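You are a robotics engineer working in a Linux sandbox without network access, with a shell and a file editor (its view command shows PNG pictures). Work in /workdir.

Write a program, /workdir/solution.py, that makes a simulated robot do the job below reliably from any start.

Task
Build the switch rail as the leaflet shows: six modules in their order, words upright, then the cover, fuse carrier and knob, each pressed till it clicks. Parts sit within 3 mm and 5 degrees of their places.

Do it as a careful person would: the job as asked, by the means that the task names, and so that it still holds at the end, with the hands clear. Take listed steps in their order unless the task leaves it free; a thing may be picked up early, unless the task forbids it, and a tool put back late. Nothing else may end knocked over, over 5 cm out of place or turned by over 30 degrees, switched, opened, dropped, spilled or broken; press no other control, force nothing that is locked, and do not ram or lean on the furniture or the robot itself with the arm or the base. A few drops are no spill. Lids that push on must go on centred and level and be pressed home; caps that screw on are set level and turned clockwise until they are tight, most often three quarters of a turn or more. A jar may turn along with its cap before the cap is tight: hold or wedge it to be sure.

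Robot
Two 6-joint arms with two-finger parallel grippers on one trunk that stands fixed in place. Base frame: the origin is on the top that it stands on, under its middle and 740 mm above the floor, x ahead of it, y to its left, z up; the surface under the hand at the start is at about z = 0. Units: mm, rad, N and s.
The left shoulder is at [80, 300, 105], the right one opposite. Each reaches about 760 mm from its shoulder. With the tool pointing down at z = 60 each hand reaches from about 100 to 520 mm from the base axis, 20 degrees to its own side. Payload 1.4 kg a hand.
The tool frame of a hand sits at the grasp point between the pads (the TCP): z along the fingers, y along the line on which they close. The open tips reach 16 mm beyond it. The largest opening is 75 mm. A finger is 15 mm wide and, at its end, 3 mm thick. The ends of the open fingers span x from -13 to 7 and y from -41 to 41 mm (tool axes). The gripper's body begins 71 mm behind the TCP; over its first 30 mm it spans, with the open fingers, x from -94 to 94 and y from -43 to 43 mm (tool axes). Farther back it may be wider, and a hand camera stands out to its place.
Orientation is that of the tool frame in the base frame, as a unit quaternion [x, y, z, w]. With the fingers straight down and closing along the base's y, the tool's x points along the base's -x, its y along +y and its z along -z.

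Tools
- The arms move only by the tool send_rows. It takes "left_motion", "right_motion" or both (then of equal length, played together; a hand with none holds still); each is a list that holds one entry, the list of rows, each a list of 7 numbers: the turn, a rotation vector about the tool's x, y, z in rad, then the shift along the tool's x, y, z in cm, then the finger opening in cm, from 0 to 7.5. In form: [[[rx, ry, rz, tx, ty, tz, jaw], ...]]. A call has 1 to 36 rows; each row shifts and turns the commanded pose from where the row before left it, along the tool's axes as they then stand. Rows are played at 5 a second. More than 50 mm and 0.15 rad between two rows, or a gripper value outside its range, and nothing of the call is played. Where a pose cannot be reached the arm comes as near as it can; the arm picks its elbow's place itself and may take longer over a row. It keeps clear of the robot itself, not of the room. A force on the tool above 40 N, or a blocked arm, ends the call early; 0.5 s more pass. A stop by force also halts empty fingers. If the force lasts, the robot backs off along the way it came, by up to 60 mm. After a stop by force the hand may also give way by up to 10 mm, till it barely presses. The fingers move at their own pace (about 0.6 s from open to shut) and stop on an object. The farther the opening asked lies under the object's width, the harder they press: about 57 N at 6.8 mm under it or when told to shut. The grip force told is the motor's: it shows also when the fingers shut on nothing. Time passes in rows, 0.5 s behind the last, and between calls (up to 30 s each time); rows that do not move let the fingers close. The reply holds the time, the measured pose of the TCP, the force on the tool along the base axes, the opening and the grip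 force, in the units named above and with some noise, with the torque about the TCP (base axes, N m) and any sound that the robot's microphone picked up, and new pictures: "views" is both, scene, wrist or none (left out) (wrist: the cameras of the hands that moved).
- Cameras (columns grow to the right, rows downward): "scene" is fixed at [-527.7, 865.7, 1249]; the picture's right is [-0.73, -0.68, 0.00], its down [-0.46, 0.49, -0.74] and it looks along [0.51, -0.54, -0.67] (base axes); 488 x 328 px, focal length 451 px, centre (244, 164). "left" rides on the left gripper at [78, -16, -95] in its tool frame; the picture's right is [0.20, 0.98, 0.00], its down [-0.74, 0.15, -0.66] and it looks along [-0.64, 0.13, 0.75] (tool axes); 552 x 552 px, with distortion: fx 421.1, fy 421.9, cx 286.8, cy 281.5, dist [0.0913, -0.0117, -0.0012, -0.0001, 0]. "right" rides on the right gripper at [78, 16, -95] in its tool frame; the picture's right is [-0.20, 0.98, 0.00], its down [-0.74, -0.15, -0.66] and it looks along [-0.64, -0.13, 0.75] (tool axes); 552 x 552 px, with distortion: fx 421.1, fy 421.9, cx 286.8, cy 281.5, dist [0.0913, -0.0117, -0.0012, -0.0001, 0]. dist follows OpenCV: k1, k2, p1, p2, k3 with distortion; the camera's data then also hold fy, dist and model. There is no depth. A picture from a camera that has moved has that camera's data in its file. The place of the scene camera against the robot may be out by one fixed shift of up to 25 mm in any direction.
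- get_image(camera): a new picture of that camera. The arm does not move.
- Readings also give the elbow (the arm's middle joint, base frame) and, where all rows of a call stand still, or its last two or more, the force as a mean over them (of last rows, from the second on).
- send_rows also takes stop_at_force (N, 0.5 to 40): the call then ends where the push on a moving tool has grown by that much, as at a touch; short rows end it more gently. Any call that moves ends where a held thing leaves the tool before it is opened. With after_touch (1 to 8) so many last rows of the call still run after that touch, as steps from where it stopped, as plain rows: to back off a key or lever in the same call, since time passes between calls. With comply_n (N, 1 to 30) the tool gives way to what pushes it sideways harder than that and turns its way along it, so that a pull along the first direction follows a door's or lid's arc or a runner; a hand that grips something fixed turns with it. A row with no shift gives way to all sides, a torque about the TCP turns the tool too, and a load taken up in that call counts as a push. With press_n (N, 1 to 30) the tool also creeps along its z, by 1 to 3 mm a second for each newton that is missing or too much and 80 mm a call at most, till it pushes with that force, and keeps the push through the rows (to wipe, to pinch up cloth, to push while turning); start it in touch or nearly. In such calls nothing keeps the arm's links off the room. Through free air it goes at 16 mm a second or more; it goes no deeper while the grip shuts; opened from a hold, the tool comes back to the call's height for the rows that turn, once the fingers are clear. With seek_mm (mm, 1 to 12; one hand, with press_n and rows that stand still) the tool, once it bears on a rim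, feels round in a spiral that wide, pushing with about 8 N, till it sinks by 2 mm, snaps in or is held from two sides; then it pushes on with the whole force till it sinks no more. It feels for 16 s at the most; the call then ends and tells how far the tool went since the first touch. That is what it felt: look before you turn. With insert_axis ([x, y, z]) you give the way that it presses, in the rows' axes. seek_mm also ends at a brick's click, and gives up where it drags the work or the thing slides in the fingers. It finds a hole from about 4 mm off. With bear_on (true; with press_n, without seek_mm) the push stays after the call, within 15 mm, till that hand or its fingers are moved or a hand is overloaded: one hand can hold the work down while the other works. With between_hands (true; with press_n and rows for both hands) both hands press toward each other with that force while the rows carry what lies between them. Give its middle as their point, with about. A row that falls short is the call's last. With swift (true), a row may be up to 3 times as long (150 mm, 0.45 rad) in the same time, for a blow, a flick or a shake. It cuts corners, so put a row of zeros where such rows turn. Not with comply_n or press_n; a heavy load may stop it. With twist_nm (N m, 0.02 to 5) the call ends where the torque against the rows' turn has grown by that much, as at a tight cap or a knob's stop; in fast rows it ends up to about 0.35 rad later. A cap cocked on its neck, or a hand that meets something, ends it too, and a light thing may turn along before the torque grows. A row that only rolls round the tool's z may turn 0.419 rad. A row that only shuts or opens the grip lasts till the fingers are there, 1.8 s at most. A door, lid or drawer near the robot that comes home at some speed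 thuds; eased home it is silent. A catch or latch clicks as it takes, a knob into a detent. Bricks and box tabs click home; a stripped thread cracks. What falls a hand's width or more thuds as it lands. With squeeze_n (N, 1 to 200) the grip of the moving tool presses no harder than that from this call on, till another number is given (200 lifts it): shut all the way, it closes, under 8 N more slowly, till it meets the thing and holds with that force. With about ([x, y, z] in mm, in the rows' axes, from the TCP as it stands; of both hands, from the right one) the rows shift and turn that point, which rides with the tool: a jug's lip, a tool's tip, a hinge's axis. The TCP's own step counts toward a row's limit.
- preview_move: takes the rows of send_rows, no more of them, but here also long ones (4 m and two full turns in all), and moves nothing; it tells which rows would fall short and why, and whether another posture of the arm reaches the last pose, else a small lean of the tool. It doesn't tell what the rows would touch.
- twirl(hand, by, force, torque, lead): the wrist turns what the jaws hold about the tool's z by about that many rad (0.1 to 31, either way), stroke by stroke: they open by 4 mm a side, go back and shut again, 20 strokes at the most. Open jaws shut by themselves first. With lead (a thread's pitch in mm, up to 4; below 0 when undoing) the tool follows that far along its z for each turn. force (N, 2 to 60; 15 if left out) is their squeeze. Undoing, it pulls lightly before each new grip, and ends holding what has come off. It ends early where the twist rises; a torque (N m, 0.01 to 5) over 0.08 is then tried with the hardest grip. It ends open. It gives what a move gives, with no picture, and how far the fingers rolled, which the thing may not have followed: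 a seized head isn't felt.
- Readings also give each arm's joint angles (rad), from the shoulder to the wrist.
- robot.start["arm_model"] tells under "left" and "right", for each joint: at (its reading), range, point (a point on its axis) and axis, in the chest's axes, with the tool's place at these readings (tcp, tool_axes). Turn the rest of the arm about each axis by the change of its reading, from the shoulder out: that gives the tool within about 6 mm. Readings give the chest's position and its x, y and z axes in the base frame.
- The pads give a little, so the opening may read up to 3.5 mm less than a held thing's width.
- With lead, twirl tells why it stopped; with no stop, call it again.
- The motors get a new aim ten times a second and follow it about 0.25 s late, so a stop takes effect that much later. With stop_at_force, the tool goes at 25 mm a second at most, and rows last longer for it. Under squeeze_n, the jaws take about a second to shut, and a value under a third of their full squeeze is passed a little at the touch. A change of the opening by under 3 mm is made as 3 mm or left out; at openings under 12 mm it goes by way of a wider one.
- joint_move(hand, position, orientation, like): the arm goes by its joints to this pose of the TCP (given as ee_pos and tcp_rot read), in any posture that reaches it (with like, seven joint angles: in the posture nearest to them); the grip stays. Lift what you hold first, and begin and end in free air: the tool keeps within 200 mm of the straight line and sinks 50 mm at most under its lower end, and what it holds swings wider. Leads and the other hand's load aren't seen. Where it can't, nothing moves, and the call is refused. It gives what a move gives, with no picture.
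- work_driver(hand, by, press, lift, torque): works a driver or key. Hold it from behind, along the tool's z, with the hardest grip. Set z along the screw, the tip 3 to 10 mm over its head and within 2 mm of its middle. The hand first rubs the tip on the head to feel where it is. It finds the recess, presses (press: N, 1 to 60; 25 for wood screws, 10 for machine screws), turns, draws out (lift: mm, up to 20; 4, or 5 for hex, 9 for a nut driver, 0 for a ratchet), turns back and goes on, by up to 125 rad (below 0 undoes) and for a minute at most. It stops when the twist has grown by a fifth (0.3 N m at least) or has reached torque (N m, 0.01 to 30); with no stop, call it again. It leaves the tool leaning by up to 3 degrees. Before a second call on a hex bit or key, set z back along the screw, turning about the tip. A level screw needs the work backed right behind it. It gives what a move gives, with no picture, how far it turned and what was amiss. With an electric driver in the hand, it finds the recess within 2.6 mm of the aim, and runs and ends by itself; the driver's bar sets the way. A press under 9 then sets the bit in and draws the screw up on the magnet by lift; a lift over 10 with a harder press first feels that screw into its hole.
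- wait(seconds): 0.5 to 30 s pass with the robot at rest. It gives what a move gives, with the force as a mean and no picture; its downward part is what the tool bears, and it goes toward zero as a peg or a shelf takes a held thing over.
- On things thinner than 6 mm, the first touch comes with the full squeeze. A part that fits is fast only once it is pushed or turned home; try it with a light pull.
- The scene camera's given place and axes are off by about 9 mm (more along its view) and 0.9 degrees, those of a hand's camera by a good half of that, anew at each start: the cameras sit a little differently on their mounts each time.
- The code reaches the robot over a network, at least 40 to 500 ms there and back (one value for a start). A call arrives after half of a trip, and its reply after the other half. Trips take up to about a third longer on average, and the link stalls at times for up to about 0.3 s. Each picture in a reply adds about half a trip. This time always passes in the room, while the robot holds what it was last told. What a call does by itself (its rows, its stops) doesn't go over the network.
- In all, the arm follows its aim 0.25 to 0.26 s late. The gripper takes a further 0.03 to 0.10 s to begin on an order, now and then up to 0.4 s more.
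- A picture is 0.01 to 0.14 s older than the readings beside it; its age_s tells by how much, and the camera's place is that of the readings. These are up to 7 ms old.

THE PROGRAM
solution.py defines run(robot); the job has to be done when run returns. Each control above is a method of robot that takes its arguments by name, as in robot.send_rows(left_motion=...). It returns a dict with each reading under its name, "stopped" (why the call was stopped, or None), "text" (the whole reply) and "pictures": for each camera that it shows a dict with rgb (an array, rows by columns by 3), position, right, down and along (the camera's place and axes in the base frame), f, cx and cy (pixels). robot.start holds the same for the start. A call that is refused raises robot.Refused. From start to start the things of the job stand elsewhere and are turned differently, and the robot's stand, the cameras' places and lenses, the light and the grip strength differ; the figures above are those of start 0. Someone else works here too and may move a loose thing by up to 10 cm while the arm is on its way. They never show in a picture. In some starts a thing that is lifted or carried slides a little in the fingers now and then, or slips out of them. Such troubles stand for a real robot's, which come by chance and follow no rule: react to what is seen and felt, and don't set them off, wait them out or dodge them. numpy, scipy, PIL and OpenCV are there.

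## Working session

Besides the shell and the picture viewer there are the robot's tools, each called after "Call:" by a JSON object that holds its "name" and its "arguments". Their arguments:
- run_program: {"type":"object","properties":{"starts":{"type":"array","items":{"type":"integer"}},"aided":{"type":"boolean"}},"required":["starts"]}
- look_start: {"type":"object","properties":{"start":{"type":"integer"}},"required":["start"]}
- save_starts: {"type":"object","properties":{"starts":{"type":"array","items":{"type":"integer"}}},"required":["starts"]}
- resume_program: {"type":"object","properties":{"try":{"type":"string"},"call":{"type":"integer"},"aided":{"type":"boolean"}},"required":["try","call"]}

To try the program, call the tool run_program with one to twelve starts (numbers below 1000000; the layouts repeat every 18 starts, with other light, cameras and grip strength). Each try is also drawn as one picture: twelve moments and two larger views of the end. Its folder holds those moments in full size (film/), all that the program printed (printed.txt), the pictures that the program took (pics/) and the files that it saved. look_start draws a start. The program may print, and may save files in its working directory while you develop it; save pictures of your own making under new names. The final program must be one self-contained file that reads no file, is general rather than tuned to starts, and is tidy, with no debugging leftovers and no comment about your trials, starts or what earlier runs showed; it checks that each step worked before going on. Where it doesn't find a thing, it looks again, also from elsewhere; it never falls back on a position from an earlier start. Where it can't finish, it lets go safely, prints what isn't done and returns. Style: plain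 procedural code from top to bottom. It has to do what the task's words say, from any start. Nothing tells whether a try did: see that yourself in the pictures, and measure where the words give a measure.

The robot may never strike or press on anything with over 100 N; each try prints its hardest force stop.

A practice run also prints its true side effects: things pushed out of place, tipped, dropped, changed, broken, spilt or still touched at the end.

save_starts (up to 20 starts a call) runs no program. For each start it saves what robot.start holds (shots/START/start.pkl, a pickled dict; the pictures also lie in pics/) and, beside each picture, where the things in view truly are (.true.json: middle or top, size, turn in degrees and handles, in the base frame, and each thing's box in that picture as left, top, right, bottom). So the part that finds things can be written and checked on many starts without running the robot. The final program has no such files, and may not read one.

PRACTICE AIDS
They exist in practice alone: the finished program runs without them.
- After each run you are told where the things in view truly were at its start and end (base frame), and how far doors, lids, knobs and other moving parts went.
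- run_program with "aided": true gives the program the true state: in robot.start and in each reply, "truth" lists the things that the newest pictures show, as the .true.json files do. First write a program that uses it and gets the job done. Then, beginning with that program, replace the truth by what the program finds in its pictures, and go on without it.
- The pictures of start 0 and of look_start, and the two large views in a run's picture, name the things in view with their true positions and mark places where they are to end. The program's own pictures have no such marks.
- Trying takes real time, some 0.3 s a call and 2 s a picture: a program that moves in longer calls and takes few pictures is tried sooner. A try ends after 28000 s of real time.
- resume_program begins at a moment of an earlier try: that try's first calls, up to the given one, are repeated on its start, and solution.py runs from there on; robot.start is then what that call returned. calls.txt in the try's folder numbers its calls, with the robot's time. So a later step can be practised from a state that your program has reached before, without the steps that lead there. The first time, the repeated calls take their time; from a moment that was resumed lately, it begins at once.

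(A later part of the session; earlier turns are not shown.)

```bash
cd /workdir/dev; sed -n 1,330p src/4_survey.py
```

```text
# ---------------------------------------------------------------- calibration

LOOSE = np.array([20, 20, 20, 0.15, 0.15, 0.15])
ON_MAT = np.array([30, 30, 0.6, 0.008, 0.008, 1])
NEAR_MAT = np.array([30, 30, 4, 0.012, 0.012, 1])
ERROR_SPREAD = np.r_[np.array([0.8, 1, 1.2, 2.5, 2, 3.5]) * DEG, 0.8, 0.8, 1.2, [0.3 * DEG] * 3, [15] * 3]
UNKNOWNS = {"left": slice(0, 15), "right": slice(15, 30)}
SIGHT_SPREAD = np.r_[0.8, 0.8, 0.8, 0.25 * DEG, 0.25 * DEG, 0.2 * DEG]


def calibrate_camera(job, hand):
    """Finds where the camera really sits from the fingers' outlines at three openings."""
    arm = job["arms"][hand]
    for _ in range(3):
        sights = []
        for opening in (75, 45, 15):
            set_jaw(job, hand, opening)
            view = look(job, hand)
            rack = silhouette(view, [box(122, 160, -100, -52, BLACK, x=-39)], inv(arm["given_mount"]))
            sights.append((view, np.eye(4), fingers(view["opening"])[:3] + fingers(view["opening"])[4:7],
                           view["inside"] & ~rack, ()))
        fits = [fit_edges(sights, shift(z=depth) @ inv(arm["given_mount"]), np.array([78, 0, -95]),
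                          np.array([6, 6, 8, 0.006, 0.006, 0.006]), (30, 20, 14, 8, 5, 3, 2), 1.5)
                for depth in (0, -8, 8)]
        pose, agreement = max(fits, key=lambda fit: fit[1])
        if agreement > 0.5:
            arm["mount"] = inv(pose)
            arm["view"] = look(job, hand)
            return
        glide(job, hand, shift(x=-70) @ tool_now(job, hand))
    raise Setback("the %s camera does not show the fingers clearly" % hand)


def error_effects(arm, q, point):
    """How each of the arm's errors shifts and turns a thing seen at the point."""
    tool, joints, axes = chain(arm, q + arm["errors"][:6])
    R, point, none = tool[:3, :3], point - arm["errors"][12:], np.zeros((3, 3))
    return np.block([[np.cross(axes, point - joints).T, R, np.cross(R.T, point - tool[:3, 3]).T, np.eye(3)],
                     [axes.T, none, R, none]])


def calibrate_arms(job):
    """Fits both arms' errors and the rail's place to all sightings of the rail.

    Whatever its errors, an arm's tool is only a few mm off in the HOME posture.
    """
    arms, top = job["arms"], np.array([0, 0, RAIL_TOP])
    stiffness = np.diag(1 / np.r_[ERROR_SPREAD, ERROR_SPREAD, 1e3, 1e3, 10] ** 2)
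    for hand, arm in arms.items():
        J = error_effects(arm, HOME, true_tool(arm, HOME)[:3, 3])[:3] / 3
        stiffness[UNKNOWNS[hand], UNKNOWNS[hand]] += J.T @ J
    for round_ in range(5):
        H, g = stiffness, -stiffness @ np.r_[arms["left"]["errors"], arms["right"]["errors"], 0, 0, 0]
        for sighting in job["sightings"]:
            hand = sighting["hand"]
            miss = offset(camera_of(job, sighting) @ sighting["rail"], job["rail"], top) / SIGHT_SPREAD
            J = np.zeros((6, 33))
            J[:, UNKNOWNS[hand]] = error_effects(arms[hand], sighting["q"], apply(job["rail"], top))
            J[[0, 1, 5], [30, 31, 32]] = -1
            J /= SIGHT_SPREAD[:, None]
            weight = 1 / (1 + (miss @ miss) / 20) if round_ else 1
            H, g = H + weight * J.T @ J, g + weight * J.T @ miss
        step = np.linalg.solve(H, g)
        for hand, arm in arms.items():
            arm["errors"] = arm["errors"] + step[UNKNOWNS[hand]]
        job["rail"] = nudge(job["rail"], np.r_[step[30:32], 0, 0, 0, step[32]], job["rail"][:3, 3])
    job["doubt"] = np.linalg.inv(H)


def rail_pieces(job):
    return SHAPES["rail"] + [piece for name in job["seated"] for piece in moved(SHAPES[name], SEATS[name])]


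def see_rail(job, view, free=None):
    """The rail's pose as this picture shows it, or None."""
    camera, pieces, top = camera_of(job, view), rail_pieces(job), np.array([0, 0, RAIL_TOP])
    free = view["free"] if free is None else free
    if sum(sighting["hand"] == view["hand"] for sighting in job["sightings"]) >= 4:
        starts, slack, spans = [job["rail"]], np.r_[2, 2, 2, [0.01] * 3], (10, 6, 4, 3, 2)
    else:
        turned = job["rail"] @ frame(spin(2, np.arange(-9, 10, 3) * DEG))
        starts = [pose for _, pose in match(view, camera, pieces, turned, free, 45, 3)[:3]]
        slack, spans = LOOSE, (16, 12, 8, 6, 4, 3, 2)
    fits = [fit_edges([(view, camera, pieces, free, ())], pose, top, slack, spans, 4) for pose in starts]
    pose, agreement = max(fits, key=lambda fit: fit[1], default=(None, 0))
    return pose if agreement > 0.62 else None


def note_rail(job, view):
    """Adds a picture that shows much of the rail to the calibration."""
    camera = camera_of(job, view)
    if paint_agreement(view, camera, SHAPES["rail"][:9], job["rail"], view["free"])[0] < 0.55:
        return False
    pose = see_rail(job, view)
    if pose is not None:
        job["sightings"].append(dict(hand=view["hand"], q=view["q"], rail=inv(camera) @ pose))
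        calibrate_arms(job)
    return pose is not None


def viewpoints(job, hand, target, distances):
    """Safe poses from which the camera sees the target: poses, motor angles and view directions."""
    arm = job["arms"][hand]
    yaw, tilt, roll, distance = (a.ravel() for a in np.meshgrid(
        np.arange(0, 360, 15) * DEG, np.arange(-42, 29, 10) * DEG, np.array([-20, 0, 20]) * DEG, distances))
    R = spin(2, yaw) @ DOWN @ spin(1, -tilt) @ spin(0, roll)
    beams = R @ (arm["mount"][:3, :3] @ [0, -0.25, 0.97])
    G = frame(R, target - beams * distance[:, None] - R @ arm["mount"][:3, 3])
    q, margin = reach(arm, G)
    G, q, beams = G[margin > 0.08], q[margin > 0.08], beams[margin > 0.08]
    safe = room_gauge(job, hand, PARKED)(q).min(1) > 15
    return G[safe], q[safe], beams[safe]


def study_rail(job, hand):
    """Looks at the rail from the postures that tell most about this arm's errors."""
    arm = job["arms"][hand]
    park(job, OTHER[hand])
    tried, views = [], []
    for _ in range(12):
        top = apply(job["rail"], [0, 0, RAIL_TOP])
        G, q, beams = viewpoints(job, hand, top, (210, 260, 310, 360))
        doubt = job["doubt"][UNKNOWNS[hand], UNKNOWNS[hand]]
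        effects = [error_effects(arm, angles, top) / SIGHT_SPREAD[:, None] for angles in q]
        worth = np.array([np.linalg.slogdet(np.eye(6) + J @ doubt @ J.T)[1] for J in effects])
        worth -= 4 * abs(G[:, :3, 0] @ job["rail"][:3, 0]) ** 4 + 20 * np.maximum(0, beams[:, 2] + 0.7)
        for angles in tried:
            worth -= 5 * (np.abs(q - angles).max(1) < 0.35)
        tried.append(q[worth.argmax()])
        try:
            travel(job, hand, G[worth.argmax()])
        except Setback:
            continue
        view = look(job, hand)
        views += [view] * note_rail(job, view)
        if len(views) == 4:
            break
    if sum(sighting["hand"] == hand for sighting in job["sightings"]) < 3:
        raise Setback("the %s camera does not get a clear view of the rail" % hand)
    return views


# ---------------------------------------------------------------- finding things

GRID = (27, 63)
CELLS = np.c_[np.indices(GRID).reshape(2, -1).T * 20 + [40, -620], np.full(np.prod(GRID), 12.0)]


def known_pieces(job, view, but=None):
    """The pieces of everything that has been found, apart from the part `but`."""
    known = [drum(104, 104, 0, 120, BLACK, sides=10)]
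    for arm in job["arms"].values():
        x, y, _ = arm["points"][0]
        known += [box(84, 208, 0, 10, BLACK, x=x, y=y), box(110, 90, 0, 170, BLACK, x=x + 10, y=y)]
    if job["rail"] is not None:
        known += moved(rail_pieces(job), job["rail"])
    for name, pose in [*job["furniture"], *job["loose"].items()]:
        known += moved(SHAPES[name], pose) if name != but else []
    arm = job["arms"][view["hand"]]
    if arm["load"] is not None:
        known += moved(SHAPES[arm["load"]["name"]], true_tool(arm, view["q"]) @ arm["load"]["pose"])
    return known


def unexplained(job, view, but=None):
    """The free pixels that belong to nothing known, apart from the part `but`."""
    return view["free"] & ~silhouette(view, known_pieces(job, view, but), inv(camera_of(job, view)), 4)


def out_of_place(job, view, but=None):
    """The free pixels whose colour does not suit the low known thing there, and the depth of what is known."""
    camera, shape = camera_of(job, view), view["scores"].shape[1:]
    pixels = 2.0 * np.dstack(np.indices(shape)[::-1])
    depth, paints, _ = (a.reshape(*shape, -1) for a in cast_from(view, known_pieces(job, view, but), inv(camera), pixels))
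    depth, paints, fit = depth[..., 0], paints[..., 0], np.full(shape, -4.0)
    for paint in np.unique(paints):
        score = view["scores"][[paint, *SHADES[:, paint]]].max(0)
        fit = np.maximum(fit, np.where(cv2.dilate(np.uint8(paints == paint), disc(3)), score, -4))
    heights = camera[2, 3] + np.minimum(depth, 1e4) * (rays(view["K"], pixels) @ camera[2, :3])
    odd = (fit < -2.5) & (paints != MAT) & (heights < np.where(paints == PAPER, 8, 75))
    full = lambda image: np.kron(image, np.ones((2, 2), image.dtype))
    return full(odd) & view["free"], full(depth)


def find_large(job, views, name, yaws, area=lambda x, y: True):
    """The pose on the mat at which a large flat thing best fits all pictures, and how well it does."""
    grain = 3.0
    xs, ys = np.meshgrid(np.arange(-60, 800, grain), np.arange(-800, 800, grain))
    sights = [(view, inv(camera_of(job, view)), unexplained(job, view, name)) for view in views]
    half = int(np.linalg.norm(corners_of(SHAPES[name])[:, :2], axis=1).max() / grain) + 6
    cells = grain * np.dstack([*np.meshgrid(*[np.arange(-half, half + 1)] * 2), np.full((2 * half + 1,) * 2, 400 / grain)])
    depth, paints, _ = cast(SHAPES[name], cells.reshape(-1, 3), np.tile([0, 0, -1.0], (cells[..., 0].size, 1)))
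    heights, paints = (400 - depth).reshape(cells.shape[:2]), paints.reshape(cells.shape[:2])
    low = (paints != MAT) & (heights < 65)
    rim = (cv2.dilate(low.astype(np.uint8), disc(4)) > 0) & (paints == MAT)
    levels = np.where(low, np.round(np.maximum(heights, 0) / 10) * 10, 0)
    layers = []
    for level, paint in set(zip(levels[low | rim], paints[low | rim])):
        total, count = 0, 0.01
        for view, M, free in sights:
            seen = apply(M, np.dstack([xs, ys, np.full(xs.shape, level)]))
            pixels = project(view["K"], np.dstack([seen[..., :2], np.maximum(seen[..., 2], 1)]))
            shown = sample(free.astype(np.float32), pixels)
            total = total + shown * (1 + sample(view["scores"][paint].astype(np.float32), pixels / 2) / 2)
            count = count + shown
        layers.append(((total / count).astype(np.float32), ((low | rim) & (levels == level) & (paints == paint))))
    best = (-np.inf, None)
    for yaw in yaws:
        rotation, fit = cv2.getRotationMatrix2D((half, half), -yaw / DEG, 1), np.zeros(xs.shape, np.float32)
        for scores, stencil in layers:
            stencil = cv2.warpAffine(stencil.astype(np.float32), rotation, stencil.shape)
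            fit += cv2.filter2D(scores, -1, stencil, borderType=cv2.BORDER_CONSTANT)
        fit = np.where(area(xs, ys), fit / (low | rim).sum(), -np.inf)
        i = np.unravel_index(fit.argmax(), fit.shape)
        if fit[i] > best[0]:
            best = (fit[i], frame(spin(2, yaw), (xs[i], ys[i], 0)))
    return best[1], best[0]


def find_furniture(job, views):
    """Finds the leaflet and the cartons: each outline is to cover its own paint and no mat."""
    job["furniture"], (x, y) = [], job["rail"][:2, 3]
    sights = [(view, inv(camera_of(job, view)), unexplained(job, view)[::2, ::2]) for view in views]
    for name, area in (("leaflet", lambda xs, ys: xs > x), ("carton", lambda xs, ys: ys > y + 250),
                       ("carton", lambda xs, ys: ys < y - 250)):
        paint = SHAPES[name][0]["paints"][0]
        gains = [free * ((view["scores"][paint] > -1) - 2 * (view["scores"][MAT] > -0.2)) for view, _, free in sights]
        first = find_large(job, views, name, np.arange(-105, -74, 5) * DEG, area)[0]
        placed = lambda u: first @ frame(spin(2, u[2] / 200), (u[0], u[1], 0))
        loss = lambda u: -sum(gain[silhouette(view, SHAPES[name], M @ placed(u))[::2, ::2]].sum()
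                              for gain, (view, M, _) in zip(gains, sights))
        fit = minimize(loss, np.zeros(3), method="Nelder-Mead",
                       options=dict(initial_simplex=25 * np.eye(4, 3), xatol=1, fatol=50))
        print("    %s fit %d" % (name, -fit.fun), fit.x, fit.nfev)  #DBG
        if fit.fun < -1500:
            job["furniture"].append((name, placed(fit.x)))


def lying_poses(name, x, y):
    """The part's poses on the mat at a place, without those that look like another."""
    rests = {KNOB: [0, 2], CARRIER: [0, 1, 3, 5, 7], COVER: [0]}.get(name, [0, 1, 3, 5])
    poses = []
    for rest in RESTS[name][rests]:
        level = abs(rest[2, 2]) > 0.99
        yaws = [0] if level and name == KNOB else np.arange(0, 180 if level or name == KNOB else 360, 12)
        poses += [frame(spin(2, yaw * DEG), (x, y, 0)) @ rest for yaw in yaws]
    return np.array(poses)


def refine(job, view, name, pose, slack=ON_MAT):
    """Fits a part's edges; returns its pose, how sure that is (0 to 1) and the share of it that shows."""
    camera, screens = camera_of(job, view), known_pieces(job, view, name)
    far = size(apply(pose, MIDDLES[name]) - camera[:3, 3])
    spans = [max(2, round(span * 200 / far)) for span in (7, 5, 3, 2, 1.5)]
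    if name == KNOB and abs(pose[2, 2]) > 0.9:
        slack = np.r_[slack[:5], 0.001]
    pose, edges = fit_edges([(view, camera, SHAPES[name], view["free"], screens)], pose, MIDDLES[name],
                            slack, spans, 4 if name == COVER else 1.5)
    shown, paints = paint_agreement(view, camera, SHAPES[name], pose, view["free"], screens)
    return pose, edges * np.sqrt(paints), min(1, shown * (2.5 if name == COVER else 1))


def identify(job, view, names, place, free, span):
    """The part among the names that best explains the picture near a place: name, pose, sureness, share shown."""
    camera, found = camera_of(job, view), []
    for name in names:
        rests = []
        for gain, pose in match(view, camera, SHAPES[name], lying_poses(name, *place[:2]), free, span, 2):
            rests.append(tuple(pose[2, :3].round(1)))
            found += [(gain, name, pose)] * (rests.count(rests[-1]) <= (7 if names == [KNOB] else 2))
    found.sort(key=lambda item: -item[0])
    results = [(gain, name, *refine(job, view, name, pose))
               for gain, name, pose in found[:10] if gain > max(150, 0.75 * found[0][0])]
    return max(results, key=lambda result: result[0] * result[3] ** 2, default=(0, None, None, 0, 0))[1:]


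def identify_perched(job, view, name, place, free):
    """The pose, at any tilt and height, in which a part best explains the picture near a place; as refine."""
    camera, pieces, centred = camera_of(job, view), SHAPES[name], shift(*-MIDDLES[name])
    if name == COVER:
        angles = np.stack(np.meshgrid(np.arange(0, 180, 12), [-14, 0, 14], [-55, -25, 0, 25, 55]), -1).reshape(-1, 3)
        turns, span, grain, sway = Rotation.from_euler("ZYX", angles, degrees=True), 110, 4, [8, 5, 4]
    else:
        turns, span, grain, sway = Rotation.random(150 if name == KNOB else 500, job["dice"]), 24, 2, [10] * 3
    found = match(view, camera, pieces, frame(turns.as_matrix(), place) @ centred, free, span, grain, 1)[:8]
    fits = []
    for _, pose in [item for item in found if item[0] > 150]:
        for share in (1, 0.5):
            steps = np.vstack([np.zeros(4), job["dice"].normal(0, share, (30, 4))])
            beam = apply(pose, MIDDLES[name]) - camera[:3, 3]
            poses = (frame(p=0.05 * steps[:, 3:] * beam) @ pose @ inv(centred)
                     @ frame(turn(steps[:, :3] * sway * DEG)) @ centred)
            pose = (match(view, camera, pieces, poses, free, 4 * grain, grain, 1) or [(0, pose)])[0][1]
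        fits.append(refine(job, view, name, pose, LOOSE))
    fits = [fit for fit in fits if plausible(job, name, fit[0])]
    fits += [refine(job, view, name, fit[0], LOOSE) for fit in sorted(fits, key=lambda fit: -fit[1])[:2]]
    return max(fits, key=lambda fit: fit[1] * min(1, fit[2] + 0.3), default=(None, 0, 0))


def plausible(job, name, pose):
    """Whether a part could be at the pose: above the mat, borne by something, and not inside anything."""
    points = apply(pose, edge_samples(SHAPES[name], 15)[0])
    things = furniture_blocks(job) + part_blocks(job, name)
    things += [block(job["rail"] @ SEATS[other], SHAPES[other]) for other in job["seated"]]
    borne = min(points[:, 2].min(), gaps(points, all_blocks(job, name)).min()) < 12
    return borne and points[:, 2].min() > -12 and gaps(apply(pose, MIDDLES[name]), things) > (-3 if name == COVER else 3)


def missing(job):
    held = [arm["load"]["name"] for arm in job["arms"].values() if arm["load"] is not None]
    return [name for name in PARTS if name not in (*job["loose"], *job["seated"], *held)]


def cells_round(place, spread):
    return np.exp(-np.square(CELLS - place)[:, :2].sum(1) / spread ** 2)


def in_reach(job):
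    """How likely each cell of the mat is to hold a part: near the rail and within the arms' reach."""
    stretch = np.min([np.linalg.norm(CELLS - arm["points"][0], axis=1) for arm in job["arms"].values()], axis=0)
    middle = 0 if job["rail"] is None else job["rail"][1, 3]
    near = np.clip((560 - stretch) / 80, 0, 1) * np.clip((560 - abs(CELLS[:, 1] - middle)) / 150, 0.05, 1)
    return near * (gaps(CELLS, trunk_blocks(job)) > 0)


def forget(job, name, place):
    """Takes a part for missing; it is to be looked for round the place first, then everywhere."""
    job["loose"].pop(name, None)
    job["read"].discard(name)
    job["sure"].discard(name)
```

```bash
cd /workdir/dev; sed -n 331,600p src/4_survey.py
```

```text
    job["wanted"] = np.maximum(job["wanted"], 0.1 * in_reach(job)) + 30 * cells_round(place, 120)


def recognise(job, view, name):
    """Checks a module's top against those of the others; swaps the names if another fits far better."""
    if name not in MODULES:
        return name
    M = inv(camera_of(job, view)) @ job["loose"][name]
    outline = project(view["K"], apply(M, box(24, 32, 24, 46, MAT)["corners"]))
    pixels = np.dstack(np.meshgrid(*np.linspace(outline.min(0), outline.max(0), 40).T))
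    area = np.ptp(outline, axis=0).prod() * (M[2, 3] / view["K"][0, 0] / 40) ** 2
    scores = np.array([sample(score.astype(np.float32), pixels / 2).ravel() for score in view["scores"]])
    scores[MAT], scores[[WHITE, GREY, METAL]] = np.maximum(scores[MAT], -2), scores[[WHITE, GREY, METAL]].max(0)
    scores *= area * sample(unexplained(job, view, name).astype(np.float32), pixels).ravel()
    beams, fits = rays(view["K"], pixels).reshape(-1, 3) @ M[:3, :3], {}
    for other in set(MODULES) & {*job["loose"], *missing(job)}:
        fits[other] = scores[cast(SHAPES[other], inv(M)[:3, 3], beams)[1], np.arange(len(beams))].sum()
    best = max(fits, key=lambda other: fits[other] + 150 * (other == name))
    if best != name:
        print("    SWAP", name, best, {k[:4]: int(v) for k, v in fits.items()})  #DBG
        poses = {best: job["loose"].pop(name), name: job["loose"].pop(best, None)}
        job["loose"].update({key: pose for key, pose in poses.items() if pose is not None})
        job["read"] -= {name, best}
        job["sure"] -= {name, best}
    return best


def find_near(job, view, name, old, span):
    """Fits a part within span mm of an old pose; returns as refine does, and notes a sure fit."""
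    camera, middle, free = camera_of(job, view), MIDDLES[name], unexplained(job, view, name)
    slack = NEAR_MAT
    if perched(name, old):
        slack, free = LOOSE / 2, free | out_of_place(job, view, name)[0]
    turned = np.array([nudge(old, np.r_[0, 0, 0, 0, 0, angle * DEG], apply(old, middle)) for angle in (-5, 0, 5)])
    starts = [old] + [pose for _, pose in match(view, camera, SHAPES[name], turned, free, span, 1.5, 3)[:1]]
    fits = [refine(job, view, name, start, slack) for start in starts]
    best = lambda: max(fits, key=lambda fit: fit[1] + 0.08 * any(fit is first for first in fits[:2]))
    if best()[1] < 0.8:
        beam = apply(starts[-1], middle) - camera[:3, 3]
        fits += [refine(job, view, name, frame(p=share * beam) @ starts[-1], slack) for share in (-0.06, 0.06)]
    pose, sure, shown = best()
    if name in job["dropped"] and sure < 0.8:
        other = refine(job, view, name, pose, LOOSE)
        pose, sure, shown = other if other[1] > sure + 0.1 else (pose, sure, shown)
    searches = [lambda: identify(job, view, [name], apply(old, middle), free, span)[1:]] * (name != COVER)
    searches += [lambda: identify_perched(job, view, name, apply(old, middle), free)] * (name in job["dropped"])
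    for search in searches:
        if sure < (0.85 if name == CARRIER else 0.6):
            other = search()
            if other[1] > max(sure + 0.1, 0.55) and other[2] > 0.6:
                pose, sure, shown = other
                job["read"].discard(name)
    if sure > 0.35 and shown > 0.3:
        job["loose"][name] = levelled(name, pose) if name in job["dropped"] else at_rest(name, pose)
    return pose, sure, shown


def take_stock(job, view, but=None):
    """Brings the places of the parts that a near picture shows up to date, and looks for missing ones."""
    camera = camera_of(job, view)
    for name in PARTS:
        if name == but or name not in job["loose"] or size(job["loose"][name][:3, 3] - camera[:3, 3]) > 330:
            continue
        pose = job["loose"][name]
        shown = paint_agreement(view, camera, SHAPES[name], pose, view["free"], known_pieces(job, view, name))[0]
        if shown > (0.55 if name == COVER or name in job["dropped"] else 0.8):
            old = job["loose"][name]  #DBG
            pose, sure, shown = find_near(job, view, name, pose, 20)
            if sure < 0.6 or name not in job["sure"] or size(offset(old, pose, MIDDLES[name])[:2]) > 5: trace(job, view, name, pose, "stock", sure=sure, shown=shown, moved=offset(old, pose, MIDDLES[name]))  #DBG
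            if sure < (0.3 if name in job["sure"] else 0.45):
                forget(job, name, job["loose"][name][:3, 3])
            elif sure > 0.55:
                job["sure"].add(recognise(job, view, name))
    if missing(job):
        spot_parts(job, view)
    for name in job["dropped"] & {*missing(job)}:
        spot_dropped(job, view, name)


def patches_in(view, camera, odd, depth, least):
    """The places of the patches of odd pixels, the fullest first; each is cleared from odd when it has been told."""
    places = apply(camera, rays(view["K"], np.dstack(np.indices(odd.shape)[::-1])) * depth[..., None])
    odd &= (depth < 480) & (abs(places[..., 0] - 310) < 330) & (abs(places[..., 1]) < 680)
    for _ in range(12):
        fullness = cv2.GaussianBlur(odd.astype(np.float32), (0, 0), 7 * view["K"][0, 0] / camera[2, 3])
        seed = np.unravel_index(fullness.argmax(), odd.shape)
        if fullness[seed] < least:
            return
        distances = np.linalg.norm(places - places[seed], axis=2)
        yield places[seed], distances
        odd &= distances > 18


def mat_depth(view, camera):
    """For each pixel, the depth at which it sees the middle of a part on the mat, and whether it is not mat."""
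    falls = rays(view["K"], np.dstack(np.indices(view["free"].shape)[::-1])) @ camera[2, :3]
    other = cv2.resize(view["scores"][MAT].astype(np.float32), view["free"].shape[::-1]) < -2.5
    return (15 - camera[2, 3]) / np.minimum(falls, -0.01), other


def spot_parts(job, view):
    """Explains the patches in a picture that are not mat by small parts; notes those that are clear."""
    camera, free = camera_of(job, view), unexplained(job, view)
    depth, odd = mat_depth(view, camera)
    odd &= free
    job["wanted"] *= 1 - 0.85 * coverage(view, camera[None], free)[0]
    for place, distances in patches_in(view, camera, odd, depth, 0.4):
        wanted = [name for name in missing(job) if name != COVER]
        if not wanted:
            return
        around = ((distances < 40) & free)[::2, ::2]
        tints = {name: (view["scores"][paint][around] > -0.5).sum() for name, paint in ROCKERS.items()}
        names = [max(tints, key=tints.get), FUSE, DIMMER, CARRIER, KNOB]
        name, pose, sure, shown = identify(job, view, names, place, free, 20)
        label = name if name in wanted or name not in MODULES else wanted[0] if wanted[0] in MODULES else None
        if name is not None and sure > .4: trace(job, view, name, pose, "spot", sure=sure, shown=shown, at=pose[:3, 3], label=label)  #DBG
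        if label in wanted and sure > 0.5 and gaps(apply(pose, MIDDLES[name]), all_blocks(job)) > 3:
            if sure > 0.55 and shown > 0.85:
                job["loose"][label] = at_rest(label, pose)
                recognise(job, view, label)
            else:
                job["wanted"] += 20 * sure ** 4 * cells_round(pose[:3, 3], 30)
        if name is not None and sure > 0.4:
            free &= ~silhouette(view, SHAPES[name], inv(camera) @ pose, 4)
        odd &= free if sure > 0.4 else distances > 25


def spot_dropped(job, view, name):
    """Looks in a picture for a part that may have come to lie in any way, also on top of other things."""
    camera, free = camera_of(job, view), unexplained(job, view)
    (depth, odd), (clashing, known_depth) = mat_depth(view, camera), out_of_place(job, view)
    odd, free, fits = odd & free | clashing, free | clashing, []
    for place, _ in islice(patches_in(view, camera, odd, np.minimum(depth, known_depth - 15), 0.25), 3):
        fits += [identify_perched(job, view, name, place, free)]
        fits += [identify(job, view, [name], place, free, 20)[1:]] if name != COVER else []
        if max(fit[1] for fit in fits) > 0.7:
            break
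    fits = [fit for fit in fits if fit[1] > 0.4 and plausible(job, name, fit[0])]
    pose, sure, shown = max(fits, key=lambda fit: fit[1], default=(None, 0, 0))
    if fits: trace(job, view, name, pose, "hunt", sure=sure, shown=shown, at=apply(pose, MIDDLES[name]), up=pose[2, :3])  #DBG
    if sure > 0.55 and shown > 0.55:
        job["loose"][name] = levelled(name, pose)
    elif fits:
        job["wanted"] += 20 * sure ** 4 * cells_round(apply(pose, MIDDLES[name]), 30)


def spot_cover(job, views):
    pose, fit = find_large(job, views, COVER, np.arange(0, 180, 3) * DEG)
    print("    cover fit %.2f" % fit, pose[:2, 3])  #DBG
    if fit > 0.3:
        job["loose"][COVER] = pose


def coverage(view, cameras, free):
    """How well (0 to 1) the camera shows each cell of the mat from each of some poses."""
    seen = apply(inv(cameras), CELLS).astype(np.float32)
    distance = np.linalg.norm(seen, axis=2)
    pixels = project(view["K"], np.maximum(seen, [-np.inf, -np.inf, 1]))
    shown = sample(cv2.erode(free.astype(np.float32), disc(15), borderValue=0), pixels)
    return shown * np.clip((460 - distance) / 120, 0, 1) * np.clip(cameras[:, 2, 3:] / distance * 5 - 2.5, 0, 1)


def explore(job, wanted, hands=HANDS):
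    """A picture (or None) from where it shows most of the wanted cells; these then count for less."""
    crowd = cv2.GaussianBlur(wanted.reshape(GRID), (0, 0), 3, borderType=cv2.BORDER_CONSTANT)
    target, options = CELLS[crowd.argmax()], []
    for hand in hands:
        arm = job["arms"][hand]
        G, q, _ = viewpoints(job, hand, target, (230, 300))
        if len(G):
            shown = coverage(arm["view"], G @ arm["mount"], arm["view"]["free"])
            worth = shown @ wanted / (1 + 0.06 * np.abs(q - angles_now(job, hand)).sum(1))
            worth *= job["dice"].uniform(0.9, 1, len(G))
            options.append((worth.max(), hand, G[worth.argmax()], shown[worth.argmax()]))
    wanted[np.linalg.norm(CELLS - target, axis=1) < 60] *= 0.7
    if not options:
        return None
    _, hand, goal, shown = max(options, key=lambda option: option[0])
    wanted *= 1 - 0.5 * shown
    try:
        park(job, OTHER[hand])
        job["arms"][hand]["jaw"] = 15
        travel(job, hand, goal)
    except Setback as why:
        print("    EXPLORE", why)  #DBG
        return None
    wanted *= 1 - 0.6 * shown
    return look(job, hand)


def locate(job, names):
    """Looks round until these parts have been found, and then seen again close by."""
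    recent, looks = [], dict.fromkeys(names, 0)
    for _ in range(30 + 2 * len(names)):
        doubtful = [name for name in names if name in job["loose"] and name not in job["sure"]]
        if doubtful:
            name = doubtful[0]
            looks[name] += 1
            if looks[name] % 4 == 0:
                forget(job, name, job["loose"][name][:3, 3])
                continue
            view = explore(job, sum(cells_round(job["loose"][other][:3, 3], 25) * (1 if other == name else 0.3)
                                    for other in doubtful))
        elif set(names) & set(missing(job)):
            job["wanted"] *= gaps(CELLS, furniture_blocks(job) if job["dropped"] else fixed_blocks(job)) > 0
            view = explore(job, job["wanted"])
        else:
            return
        if view is not None:
            recent = [*recent[-2:], view]
            take_stock(job, view)
            if COVER in missing(job):
                spot_cover(job, recent)
    raise Unseen("not in sight: %s" % ", ".join(name for name in names if name not in job["sure"]))


def find_rail(job):
    """Looks over the mat with both hands and calibrates them on the rail; returns the pictures."""
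    views = []
    for hand in HANDS:
        wanted = in_reach(job) * (CELLS[:, 1] * job["arms"][hand]["points"][0, 1] >= 0)
        views += filter(None, (explore(job, wanted, [hand]) for _ in range(6)))
    job["rail"], fit = find_large(job, views, "rail", np.arange(-130, -49, 4) * DEG,
                                  lambda x, y: (abs(x - 290) < 170) & (abs(y) < 300))
    print("    rail fit %.2f" % fit, job["rail"][:2, 3])  #DBG
    calibrate_arms(job)
    for view in views:
        note_rail(job, view)
    for hand in HANDS[::-1]:
        views += study_rail(job, hand)
    return views


def survey(job):
    """Calibrates cameras and arms, and finds the rail, the things to keep clear of and the parts."""
    for hand in HANDS:
        calibrate_camera(job, hand)
    try:
        views = find_rail(job)
    except Setback:
        job["rail"], job["sightings"] = None, []
        views = find_rail(job)
    job["wanted"] = in_reach(job)
    unseen = job["wanted"] * np.prod([1 - 0.85 * coverage(view, camera_of(job, view)[None], view["free"])[0]
                                      for view in views], axis=0)
    for hand in HANDS:
        wanted = unseen * (CELLS[:, 1] * job["arms"][hand]["points"][0, 1] >= 0)
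        views += filter(None, (explore(job, wanted, [hand]) for _ in range(3)))
    keep_views(job, views)  #DBG
    find_furniture(job, views)
    job["floor"] = 35
    spot_cover(job, views)
    for view in views:
        spot_parts(job, view)
    locate(job, PARTS)
```

```bash
cd /workdir/dev; cat src/5_plan.py src/6_handling.py
```

```text
# ---------------------------------------------------------------- planning regrasps

FLIP = frame(spin(2, np.pi))
YAWS = np.arange(24) * 15 * DEG
ACROSS = 1.42  # Swung farther inward than this, an arm comes too near the trunk.
LEANS = [(0, 0)] + [(axis, sign * angle * DEG) for angle in (12, 28) for axis in (1, 0) for sign in (1, -1)]


def grasps_round(axis, point, width, depth, angles, cost=0.0, final=False):
    """Grasps that close along one of the part's axes at a point, the tips going depth mm past it."""
    level = [spin(2, 90 * DEG), np.eye(3), spin(1, 90 * DEG) @ spin(2, 90 * DEG)][axis] @ DOWN
    return [dict(pose=frame(spin(axis, angle * DEG) @ level @ spin(2, roll), point) @ shift(z=depth - TIP),
                 width=width, cost=cost, final=final) for angle in angles for roll in (0, np.pi)]


def grasps_of(name):
    """The ways to hold a part; with the final ones it can be pressed into its seat."""
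    around, leans = np.arange(-180, 180, 7.5), np.arange(-30, 31, 15)
    if name in MODULES:
        height = corners_of(SHAPES[name])[:, 2].max()
        return (grasps_round(1, (0, 0, 25), 32, 0, [0], final=True)
                + grasps_round(1, (0, 0, 23), 46, 6, around)
                + grasps_round(0, (0, 0, 23), 28, 6, around, 0.5)
                + grasps_round(1, (0, 0, 23), 46, -2, [*leans - 82, *leans + 82], 1.5)
                + grasps_round(2, (0, 0, height / 2), height, 4, [*leans, *leans + 180], 1.5))
    if name == CARRIER:
        return (grasps_round(1, (0, 0, 11), 27, 0, [0], final=True)
                + grasps_round(1, (0, 0, 13), 27, 3, around, 0.3)
                + grasps_round(0, (0, 0, 13), 16, 3, around, 0.5)
                + [grasp for y in (-8, 8) for grasp in grasps_round(0, (0, y, 12.5), 16, 0, leans, 1.5)])
    if name == KNOB:
        level = grasps_round(1, (0, 0, 6), 27, 0, [0], final=True) + grasps_round(1, (0, 0, 9), 27, 3, [-30, -15, 15, 30])
        return ([dict(grasp, pose=frame(spin(2, yaw)) @ grasp["pose"]) for grasp in level for yaw in YAWS[:12]]
                + grasps_round(1, (0, 0, 9), 27, 4, around, 0.3))
    return [grasp for x in (0, -31, 31) for grasp in
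            grasps_round(1, (x, 0, 2), 58, 0, [0], abs(x) / 30, final=True)
            + grasps_round(1, (x, 0, 3.5), 58, 0, leans / 1.5, 0.3 + abs(x) / 30)
            + grasps_round(0, (x, 0, 3.5), 5, 0, leans / 1.5, 1 + abs(x) / 30)]


GRASPS = {name: grasps_of(name) for name in PARTS}


def hover_over(G):
    return shift(z=8) @ G @ shift(z=-27)


def grasp_costs(job, name, poses, blocks, spare=14):
    """How awkward each grasp is, by (pose of the part, hand and grasp); inf where it can't be done.

    The fingers open spare mm wider than the part.
    """
    grasps, tables = GRASPS[name], []
    held, widths = np.array([grasp["pose"] for grasp in grasps]), np.array([grasp["width"] for grasp in grasps])
    ends = np.vstack([apply(grasp["pose"], [(x, y * (grasp["width"] + spare) / 2, TIP) for x in (-6, 6) for y in (-1, 1)])
                      for grasp in grasps]).reshape(-1, 4, 3)
    lowest = (ends @ poses[:, 2, :3].T + poses[:, 2, 3]).min(1).T
    askew = abs(poses[:, 2, :3] @ held[:, :3, 1].T)
    i, j = np.nonzero((poses[:, 2, :3] @ held[:, :3, 2].T < -0.6) & (askew < 0.55) & (lowest > 1.4))
    G = poses[i] @ held[j]
    for hand, arm in job["arms"].items():
        around = blocks + arm_blocks(job, OTHER[hand], PARKED)
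        (q, margin), (hover_q, hover_margin) = reach(arm, G), reach(arm, hover_over(G))
        margin = np.minimum(margin, hover_margin)
        own = np.min([own_gap(arm, q, G), own_gap(arm, hover_q, hover_over(G)), 100 * (ACROSS - q[:, 0])], axis=0)
        gap = np.full(len(G), -np.inf)
        for width in np.unique(widths):
            rows = (widths[j] == width) & (margin > 0.01) & (own > -8)
            gap[rows] = clearance(G[rows], hand_balls(width + spare), around)
        rows = gap > -4
        eyes, points = apply(hover_over(G[rows]), arm["mount"][:3, 3]), G[rows, :3, 3]
        hidden = gaps(points + (eyes - points) * np.linspace(0.15, 0.7, 8)[:, None, None], blocks).min(0) < 0
        table = np.full((len(poses), len(grasps)), np.inf)
        table[i[rows], j[rows]] = (7 * np.exp(-gap[rows] / 3.5) + 8 * np.exp(-own[rows] / 9) + 2 * hidden
                                   + 4 * np.exp(-margin[rows] / 0.07) + G[rows, 2, 2] + 1)
        tables.append(table + 10 * np.maximum(askew - 0.15, 0) + [grasp["cost"] for grasp in grasps])
    return np.hstack(tables)


def staging_poses(job, name, now, blocks):
    """Poses at free spots of the mat, at every yaw, in the usual rests and that nearest to the pose now.

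    Also returns how cramped each is.
    """
    grid = np.array([(x, y, 10.0) for x in range(110, 450, 15) for y in range(-450, 451, 15)])
    stretch = np.min([np.hypot(*(grid - arm["points"][0])[:, :2].T) for arm in job["arms"].values()], axis=0)
    room, spots = np.minimum(gaps(grid, blocks), 110) - abs(stretch - 290) / 4, []
    while len(spots) < 26 and room.max() > 20:
        spots.append(grid[room.argmax()] * [1, 1, 0])
        room[np.linalg.norm(grid - grid[room.argmax()], axis=1) < 55] = 0
    rests = RESTS[name][sorted({0, nearest_rest(name, now), {COVER: 0, KNOB: 2}.get(name, 1)})]
    poses = np.vstack([frame(spin(2, YAWS), spot) @ rest for spot in spots for rest in rests])
    outline = edge_samples([box(*np.ptp(corners_of(SHAPES[name]), axis=0)[:2], 0, 8, MAT)], 40)[0]
    gap = gaps(apply(poses, outline), blocks).min(-1)
    repeats = sum((abs(poses - old) < frame(np.full((3, 3), 0.3), (30, 30, 30)) + 0.01).all((1, 2)) for old in job["stages"])
    return poses, np.where(gap > 18, 3 * np.exp(-gap / 20) + 3 * repeats, np.inf)


def seats_of(name):
    """The poses in the rail's frame at which the part is right."""
    return SEATS[name] @ frame(spin(2, [0] if name in ROCKERS else YAWS if name == KNOB else [0, np.pi]))


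def across(tools):
    """Whether the fingers close across the rail, well away from the neighbours, at poses in its frame."""
    return abs(tools[..., 0, 1]) < 0.55


def releases(job, name, poses, blocks, leans):
    """The poses tipped by each lean, from which the part falls into them, and the costs of each grasp there."""
    middle, upright = shift(*MIDDLES[name]), poses[:, 2, 2] > 0.9
    tipped = np.array([poses @ middle @ frame(spin(axis, angle)) @ inv(middle) for axis, angle in leans])
    tipped[..., 2, 3] -= apply(tipped, corners_of(SHAPES[name]))[..., 2].min(-1)
    return tipped, np.array([grasp_costs(job, name, some, blocks)
                             + np.where(upright & (abs(angle) > 0.3), np.inf, 15 * abs(angle))[:, None]
                             for some, (_, angle) in zip(tipped, leans)])


def spare_place(job, hand):
    """A free place near the hand at which it can set down what it holds."""
    load, tool, blocks = job["arms"][hand]["load"], tool_now(job, hand), all_blocks(job)
    poses, cramp = staging_poses(job, load["name"], tool @ load["pose"], blocks)
    cramp += np.linalg.norm(poses[:, :3, 3] - tool[:3, 3], axis=1) / 100 + job["dice"].random(len(poses))
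    for leans in (LEANS[:1], LEANS):
        tipped, costs = releases(job, load["name"], poses, blocks, leans)
        costs = costs[..., load["grasp"]["number"]] + cramp
        if np.isfinite(costs.min()):
            return tipped[np.unravel_index(costs.argmin(), costs.shape)]
    raise Setback("there is no place to set the %s down" % load["name"])


def best_regrasp(job, name, first, finish, blocks, leans):
    """The cost, first grasp and next pose of the best way to the seat that sets the part down on the way."""
    poses, cramp = staging_poses(job, name, job["loose"][name], blocks)
    tipped, costs = releases(job, name, poses, blocks, leans)
    taking, putting = costs[0] + cramp[:, None], costs.min(0) + cramp[:, None]
    regrasp = lambda to_go: np.minimum(to_go, 3 + (taking + (putting + to_go[:, None]).min(0)).min(1))
    to_go = regrasp(regrasp(regrasp((taking + finish).min(1))))
    if name in ROCKERS and name not in job["read"]:
        upright = poses[:, 2, 2] > 0.9
        either = (to_go + np.roll(to_go.reshape(-1, len(YAWS)), len(YAWS) // 2, axis=1).ravel()) / 2
        to_go = np.where(upright, either, regrasp(regrasp(regrasp(np.where(upright, either, np.inf)))))
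    ends = job["loose"][name], job["rail"] @ SEATS[name]
    way = sum(np.linalg.norm(poses[:, :3, 3] - end[:3, 3], axis=1) for end in ends)
    total = 3 + first + putting + (to_go + way / 500)[:, None]
    spot, choice = np.unravel_index(total.argmin(), total.shape)
    return total[spot, choice], choice, tipped[costs[:, spot, choice].argmin(), spot]


def plan(job, name):
    """The next step of the best way to seat the part: hand, grasp, and where to put it (None: its seat)."""
    pose, blocks, grasps = job["loose"][name], all_blocks(job, name), GRASPS[name]
    fit = across(seats_of(name)[:, None] @ [grasp["pose"] for grasp in grasps]) & [grasp["final"] for grasp in grasps]
    seating = grasp_costs(job, name, job["rail"] @ seats_of(name), furniture_blocks(job))
    finish = np.where(np.tile(fit, 2), seating, np.inf).min(0)
    wide, narrow = (grasp_costs(job, name, pose[None], blocks, spare)[0] for spare in (14, 7))
    first = np.minimum(wide, narrow + 1) + job["failures"][name]
    ways = [((first + finish).min(), (first + finish).argmin(), None)]
    for leans, enough in ((LEANS[:1], 3), (LEANS, 16)):
        if min(way[0] for way in ways) > enough:
            ways.append(best_regrasp(job, name, first, finish, blocks, leans))
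    cost, choice, target = min(ways, key=lambda way: way[0])
    if np.isinf(cost):
        job["sure"].discard(name)
        raise Setback("there is no way to take the %s where it lies" % name)
    job["dbg"], job["dbg1"] = cost, first[choice]  #DBG
    grasp = grasps[choice % len(grasps)]
    opening = grasp["width"] + (14 if wide[choice] <= narrow[choice] + 1 else 7)
    return HANDS[choice // len(grasps)], dict(grasp, opening=opening, number=choice), target


def blame(job, name, grasp, cost):
    """Makes a grasp that has failed, and those like it, cost more for that hand."""
    alike = [np.trace(other["pose"][:3, :3] @ grasp["pose"][:3, :3].T) for other in GRASPS[name]]
    failures = job["failures"][name].reshape(2, -1)
    failures[grasp["number"] // len(alike)] += cost * np.clip(2 * np.array(alike) - 5, 0, 1)
# ---------------------------------------------------------------- picking and putting down

HELD_FAST = np.array([0.15, 0.1, 0.15, 0.001, 0.001, 0.002])
SLIPPED = np.array([5, 0.3, 5, 0.01, 0.2, 0.02])


def read_word(job, view, pose):
    """Tells which end of the rocker bears the word: 1 if the pose has it right, -1 if reversed, 0 if unclear."""
    M = inv(camera_of(job, view)) @ pose @ shift(z=38.4)
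    eye = inv(M)[:3, 3]
    xs, ys = np.meshgrid(np.arange(-7.5, 7.6, 0.25), np.arange(-11, 11.1, 0.25))
    pixels = project(view["K"], apply(M, np.dstack([xs, ys, 0 * xs])))
    if eye[2] / size(eye) ** 2 < 0.5 / 230 or sample(view["free"].astype(np.float32), pixels).min() < 0.9:
        return 0
    face = sample(view["tones"], pixels)[..., 0]
    ink = abs(face - cv2.GaussianBlur(face, (0, 0), 5))
    below, above = (ink[(abs(xs) > 3) & (abs(xs) < 6.5) & (abs(ys - y) < 3)].mean() for y in (-6, 6))
    if not below > 3 * above: print("    word %.2f %.2f" % (below, above), "slant %.2f" % (eye[2] / size(eye)))  #DBG
    return int(below > 1.8 * above) - int(above > 1.8 * below)


def track(job, view, name, old, span=20):
    """The part's pose as this picture shows it, if it is still near its old one."""
    pose, sure, shown = find_near(job, view, name, old, span)
    trace(job, view, name, pose, "track", sure=sure, shown=shown, moved=offset(old, pose, MIDDLES[name]))  #DBG
    if shown <= 0.3:
        job["sure"].discard(name)
        raise Setback("the %s is hidden from this side" % name)
    if sure <= 0.35:
        forget(job, name, old[:3, 3])
        raise Lost("the %s is not where it was" % name)
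    if size(offset(old, pose)[3:]) > 0.35 and not (name == KNOB and pose[2, 2] > 0.9):
        raise Lost("the %s lies differently" % name)
    if recognise(job, view, name) != name:
        raise Lost("that is not the %s" % name)
    way = read_word(job, view, pose) if name in ROCKERS else 0
    if way:
        job["read"].add(name)
    if way < 0:
        job["loose"][name] = job["loose"][name] @ FLIP
        raise Lost("the %s lies the other way round" % name)
    return pose


def fit_load(job, view, start, slack, spans=(12, 8, 5, 3, 2)):
    arm = job["arms"][view["hand"]]
    name = arm["load"]["name"]
    return fit_edges([(view, arm["mount"], SHAPES[name], view["free"], ())], start, MIDDLES[name], slack, spans,
                     3 if name == COVER else 1.2)


def see_load(job, view):
    """Finds how the part lies in the fingers, allowing for a turn only if the picture asks for it."""
    arm = job["arms"][view["hand"]]
    load = arm["load"]
    fits = [fit_load(job, view, load["pose"], slack) for slack in (HELD_FAST, SLIPPED)]
    if max(edges for _, edges in fits) < 0.65:
        down = -true_tool(arm, view["q"])[2, :3]
        starts = [nudge(load["pose"], np.r_[down * drop, 0, angle * DEG, 0], np.array([0, 0, 10]))
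                  for drop in (0, 4, 8) for angle in (-16, -8, 0, 8, 16)]
        fits += [fit_load(job, view, start, SLIPPED) for start in starts]
    pose, edges = max(fits, key=lambda fit: fit[1] + 0.08 * (fit is fits[0]))
    paints = paint_agreement(view, arm["mount"], SHAPES[load["name"]], pose, view["free"])[1]
    trace(job, view, load["name"], true_tool(arm, view["q"]) @ pose, "load", edges=edges, e0=fits[0][1], e1=fits[1][1], paints=paints, moved=offset(load["pose"], pose, MIDDLES[load["name"]]), w=view["opening"])  #DBG
    if edges * np.sqrt(paints) < 0.35 or abs(view["opening"] - load["width"]) > 3:
        raise Setback("the %s does not lie in the fingers as it should" % load["name"])
    load["pose"], load["edges"] = pose, edges


def load_steady(job, view):
    """Whether the part still lies in the fingers as last seen, whatever is behind it."""
    load = job["arms"][view["hand"]]["load"]
    pose, edges = fit_load(job, view, load["pose"], HELD_FAST / 4, (3, 2))
    trace(job, view, load["name"], true_tool(job["arms"][view["hand"]], view["q"]) @ pose, "steady", edges=edges, moved=offset(load["pose"], pose, MIDDLES[load["name"]]), w=view["opening"])  #DBG
    return edges > 0.55 * load["edges"] and size(offset(load["pose"], pose, MIDDLES[load["name"]])[:3]) < 0.9


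def settle(job, hand, goal, tolerance=1.0):
    """Glides to the goal and makes up for the joints' friction."""
    for _ in range(4):
        if not glide(job, hand, goal, stop_at_force=15):
            raise Setback("the %s hand met something" % hand)
        miss = offset(tool_now(job, hand), goal)
        if size(miss[:3]) < tolerance and size(miss[3:]) < 0.015:
            return
    print("    UNSETTLED", miss * [1, 1, 1, 57, 57, 57], angles_now(job, hand), reach(job["arms"][hand], goal), job["reply"][hand + "_wrist_force"])  #DBG
    if size(miss[:3]) > 3:
        raise Setback("the %s hand does not get there" % hand)


def pick(job, hand, name, grasp):
    """Steers the open fingers round the part by sight, shuts them and lifts it a little."""
    arm = job["arms"][hand]
    park(job, OTHER[hand])
    arm["jaw"] = grasp["opening"]
    pose = job["loose"][name]
    travel(job, hand, hover_over(pose @ grasp["pose"]))
    for _ in range(3):
        view = look(job, hand)
        pose = track(job, view, name, pose)
        goal = pose @ grasp["pose"]
        miss = offset(tool_now(job, hand), hover_over(goal))
        if size(miss[:3]) < 3.5 and size(miss[3:]) < 0.04:
            break
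        glide(job, hand, hover_over(goal))
    take_stock(job, view, name)
    if name not in job["loose"] or clearance(goal, hand_balls(grasp["opening"]), part_blocks(job, name)) < -6:
        raise Setback("something is in the way of taking the %s" % name)
    settle(job, hand, goal, 1.5)
    view = look(job, hand)
    if refine(job, view, name, pose)[2] > 0.4:
        pose = track(job, view, name, pose, 5)
    if size(offset(tool_now(job, hand), pose @ grasp["pose"])[:3]) > 1.3:
        settle(job, hand, pose @ grasp["pose"], 1.2)
    if grasp["final"] and name in ROCKERS and name not in job["read"]:
        raise Setback("the word on the %s cannot be read" % name)
    if grasp["final"] and name in MODULES:
        arm["jaw"] = grasp["width"] + 7
        send(job, hand, still(job, hand, 5), press_n=3)
    held = inv(tool_now(job, hand)) @ pose
    width = set_jaw(job, hand, 0)
    print("    closed", width, offset(inv(grasp["pose"]), held) * [1, 1, 1, 57, 57, 57])  #DBG
    if not -4 < width - grasp["width"] < 2:
        set_jaw(job, hand, grasp["opening"])
        raise Setback("the fingers did not close properly on the %s" % name)
    squared = offset(held, inv(grasp["pose"]), -held[:3, :3].T @ held[:3, 3]) * [0, 1, 0, 1, 0, 1]
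    arm["load"] = dict(name=name, pose=nudge(held, squared, np.zeros(3)), width=width, grasp=grasp)
    del job["loose"][name]
    job["t0"] = job["reply"]["t"]  #DBG
    if not glide(job, hand, hover_over(tool_now(job, hand))) or abs(width_now(job, hand) - width) > 3:
        raise Setback("the %s did not come along" % name)


def let_go(job, hand, pose):
    """Opens the fingers from the part, which stays at the pose, and draws them back."""
    arm = job["arms"][hand]
    set_jaw(job, hand, arm["load"]["grasp"]["width"] + 14)
    job["loose"][arm["load"]["name"]], arm["load"] = pose, None
    glide(job, hand, hover_over(tool_now(job, hand)))


def lower(job, hand, target):
    """Lowers the held part until it touches the mat at the target pose, and lets go."""
    load = job["arms"][hand]["load"]
    goal = target @ inv(load["pose"])
    for _ in range(2):
        if not glide(job, hand, shift(z=8) @ goal, stop_at_force=12):
            break
    else:
        glide(job, hand, shift(z=-9) @ goal, stop_at_force=6)
    pose = tool_now(job, hand) @ load["pose"]
    print("    put", offset(target, pose) * [1, 1, 1, 57, 57, 57], job["reply"][hand + "_wrist_force"])  #DBG
    if not job["reply"]["stopped"] and (pose - target)[2, 3] > 3:
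        raise Setback("the %s hand does not get down to the mat" % hand)
    let_go(job, hand, at_rest(load["name"], shift(*(pose - target)[:2, 3]) @ target))


def put_down(job, hand, target):
    """Carries the held part to a pose on the mat, sets it down and looks at it."""
    load = job["arms"][hand]["load"]
    travel(job, hand, hover_over(target @ inv(load["pose"])))
    view = look(job, hand)
    see_load(job, view)
    take_stock(job, view)
    if gaps(apply(target, edge_samples(SHAPES[load["name"]], 15)[0]), part_blocks(job)).min() < 6:
        raise Setback("the place for the %s is not free" % load["name"])
    lower(job, hand, target)
    track(job, look(job, hand), load["name"], job["loose"][load["name"]])


def back_off(job, hand):
    """After a setback: notes whether the hand has lost its part, and lifts the hand clear."""
    arm = job["arms"][hand]
    if send(job, hand, still(job, hand, 3))["stopped"]:
        send(job, hand, still(job, hand, 3))
    if arm["load"] is not None and width_now(job, hand) < min(arm["load"]["width"] - 2, 4):
        print("    SLIP", arm["load"]["name"], "at", tool_now(job, hand)[:3, 3], "after %.1f s" % (job["reply"]["t"] - job.get("t0", 0)))  #DBG
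        forget(job, arm["load"]["name"], tool_now(job, hand)[:3, 3])
        job["dropped"].add(arm["load"]["name"])
        job["failures"][arm["load"]["name"]][:] = 0
        arm["load"] = None
    if tool_now(job, hand)[2, 3] < 110:
        glide(job, hand, hover_over(tool_now(job, hand)), stop_at_force=30)


def empty_hands(job):
    """Sets down on a free spot whatever a hand still holds."""
    for hand, arm in job["arms"].items():
        if arm["load"] is not None:
            target = spare_place(job, hand)
            travel(job, hand, shift(z=10) @ hover_over(target @ inv(arm["load"]["pose"])))
            lower(job, hand, target)
```

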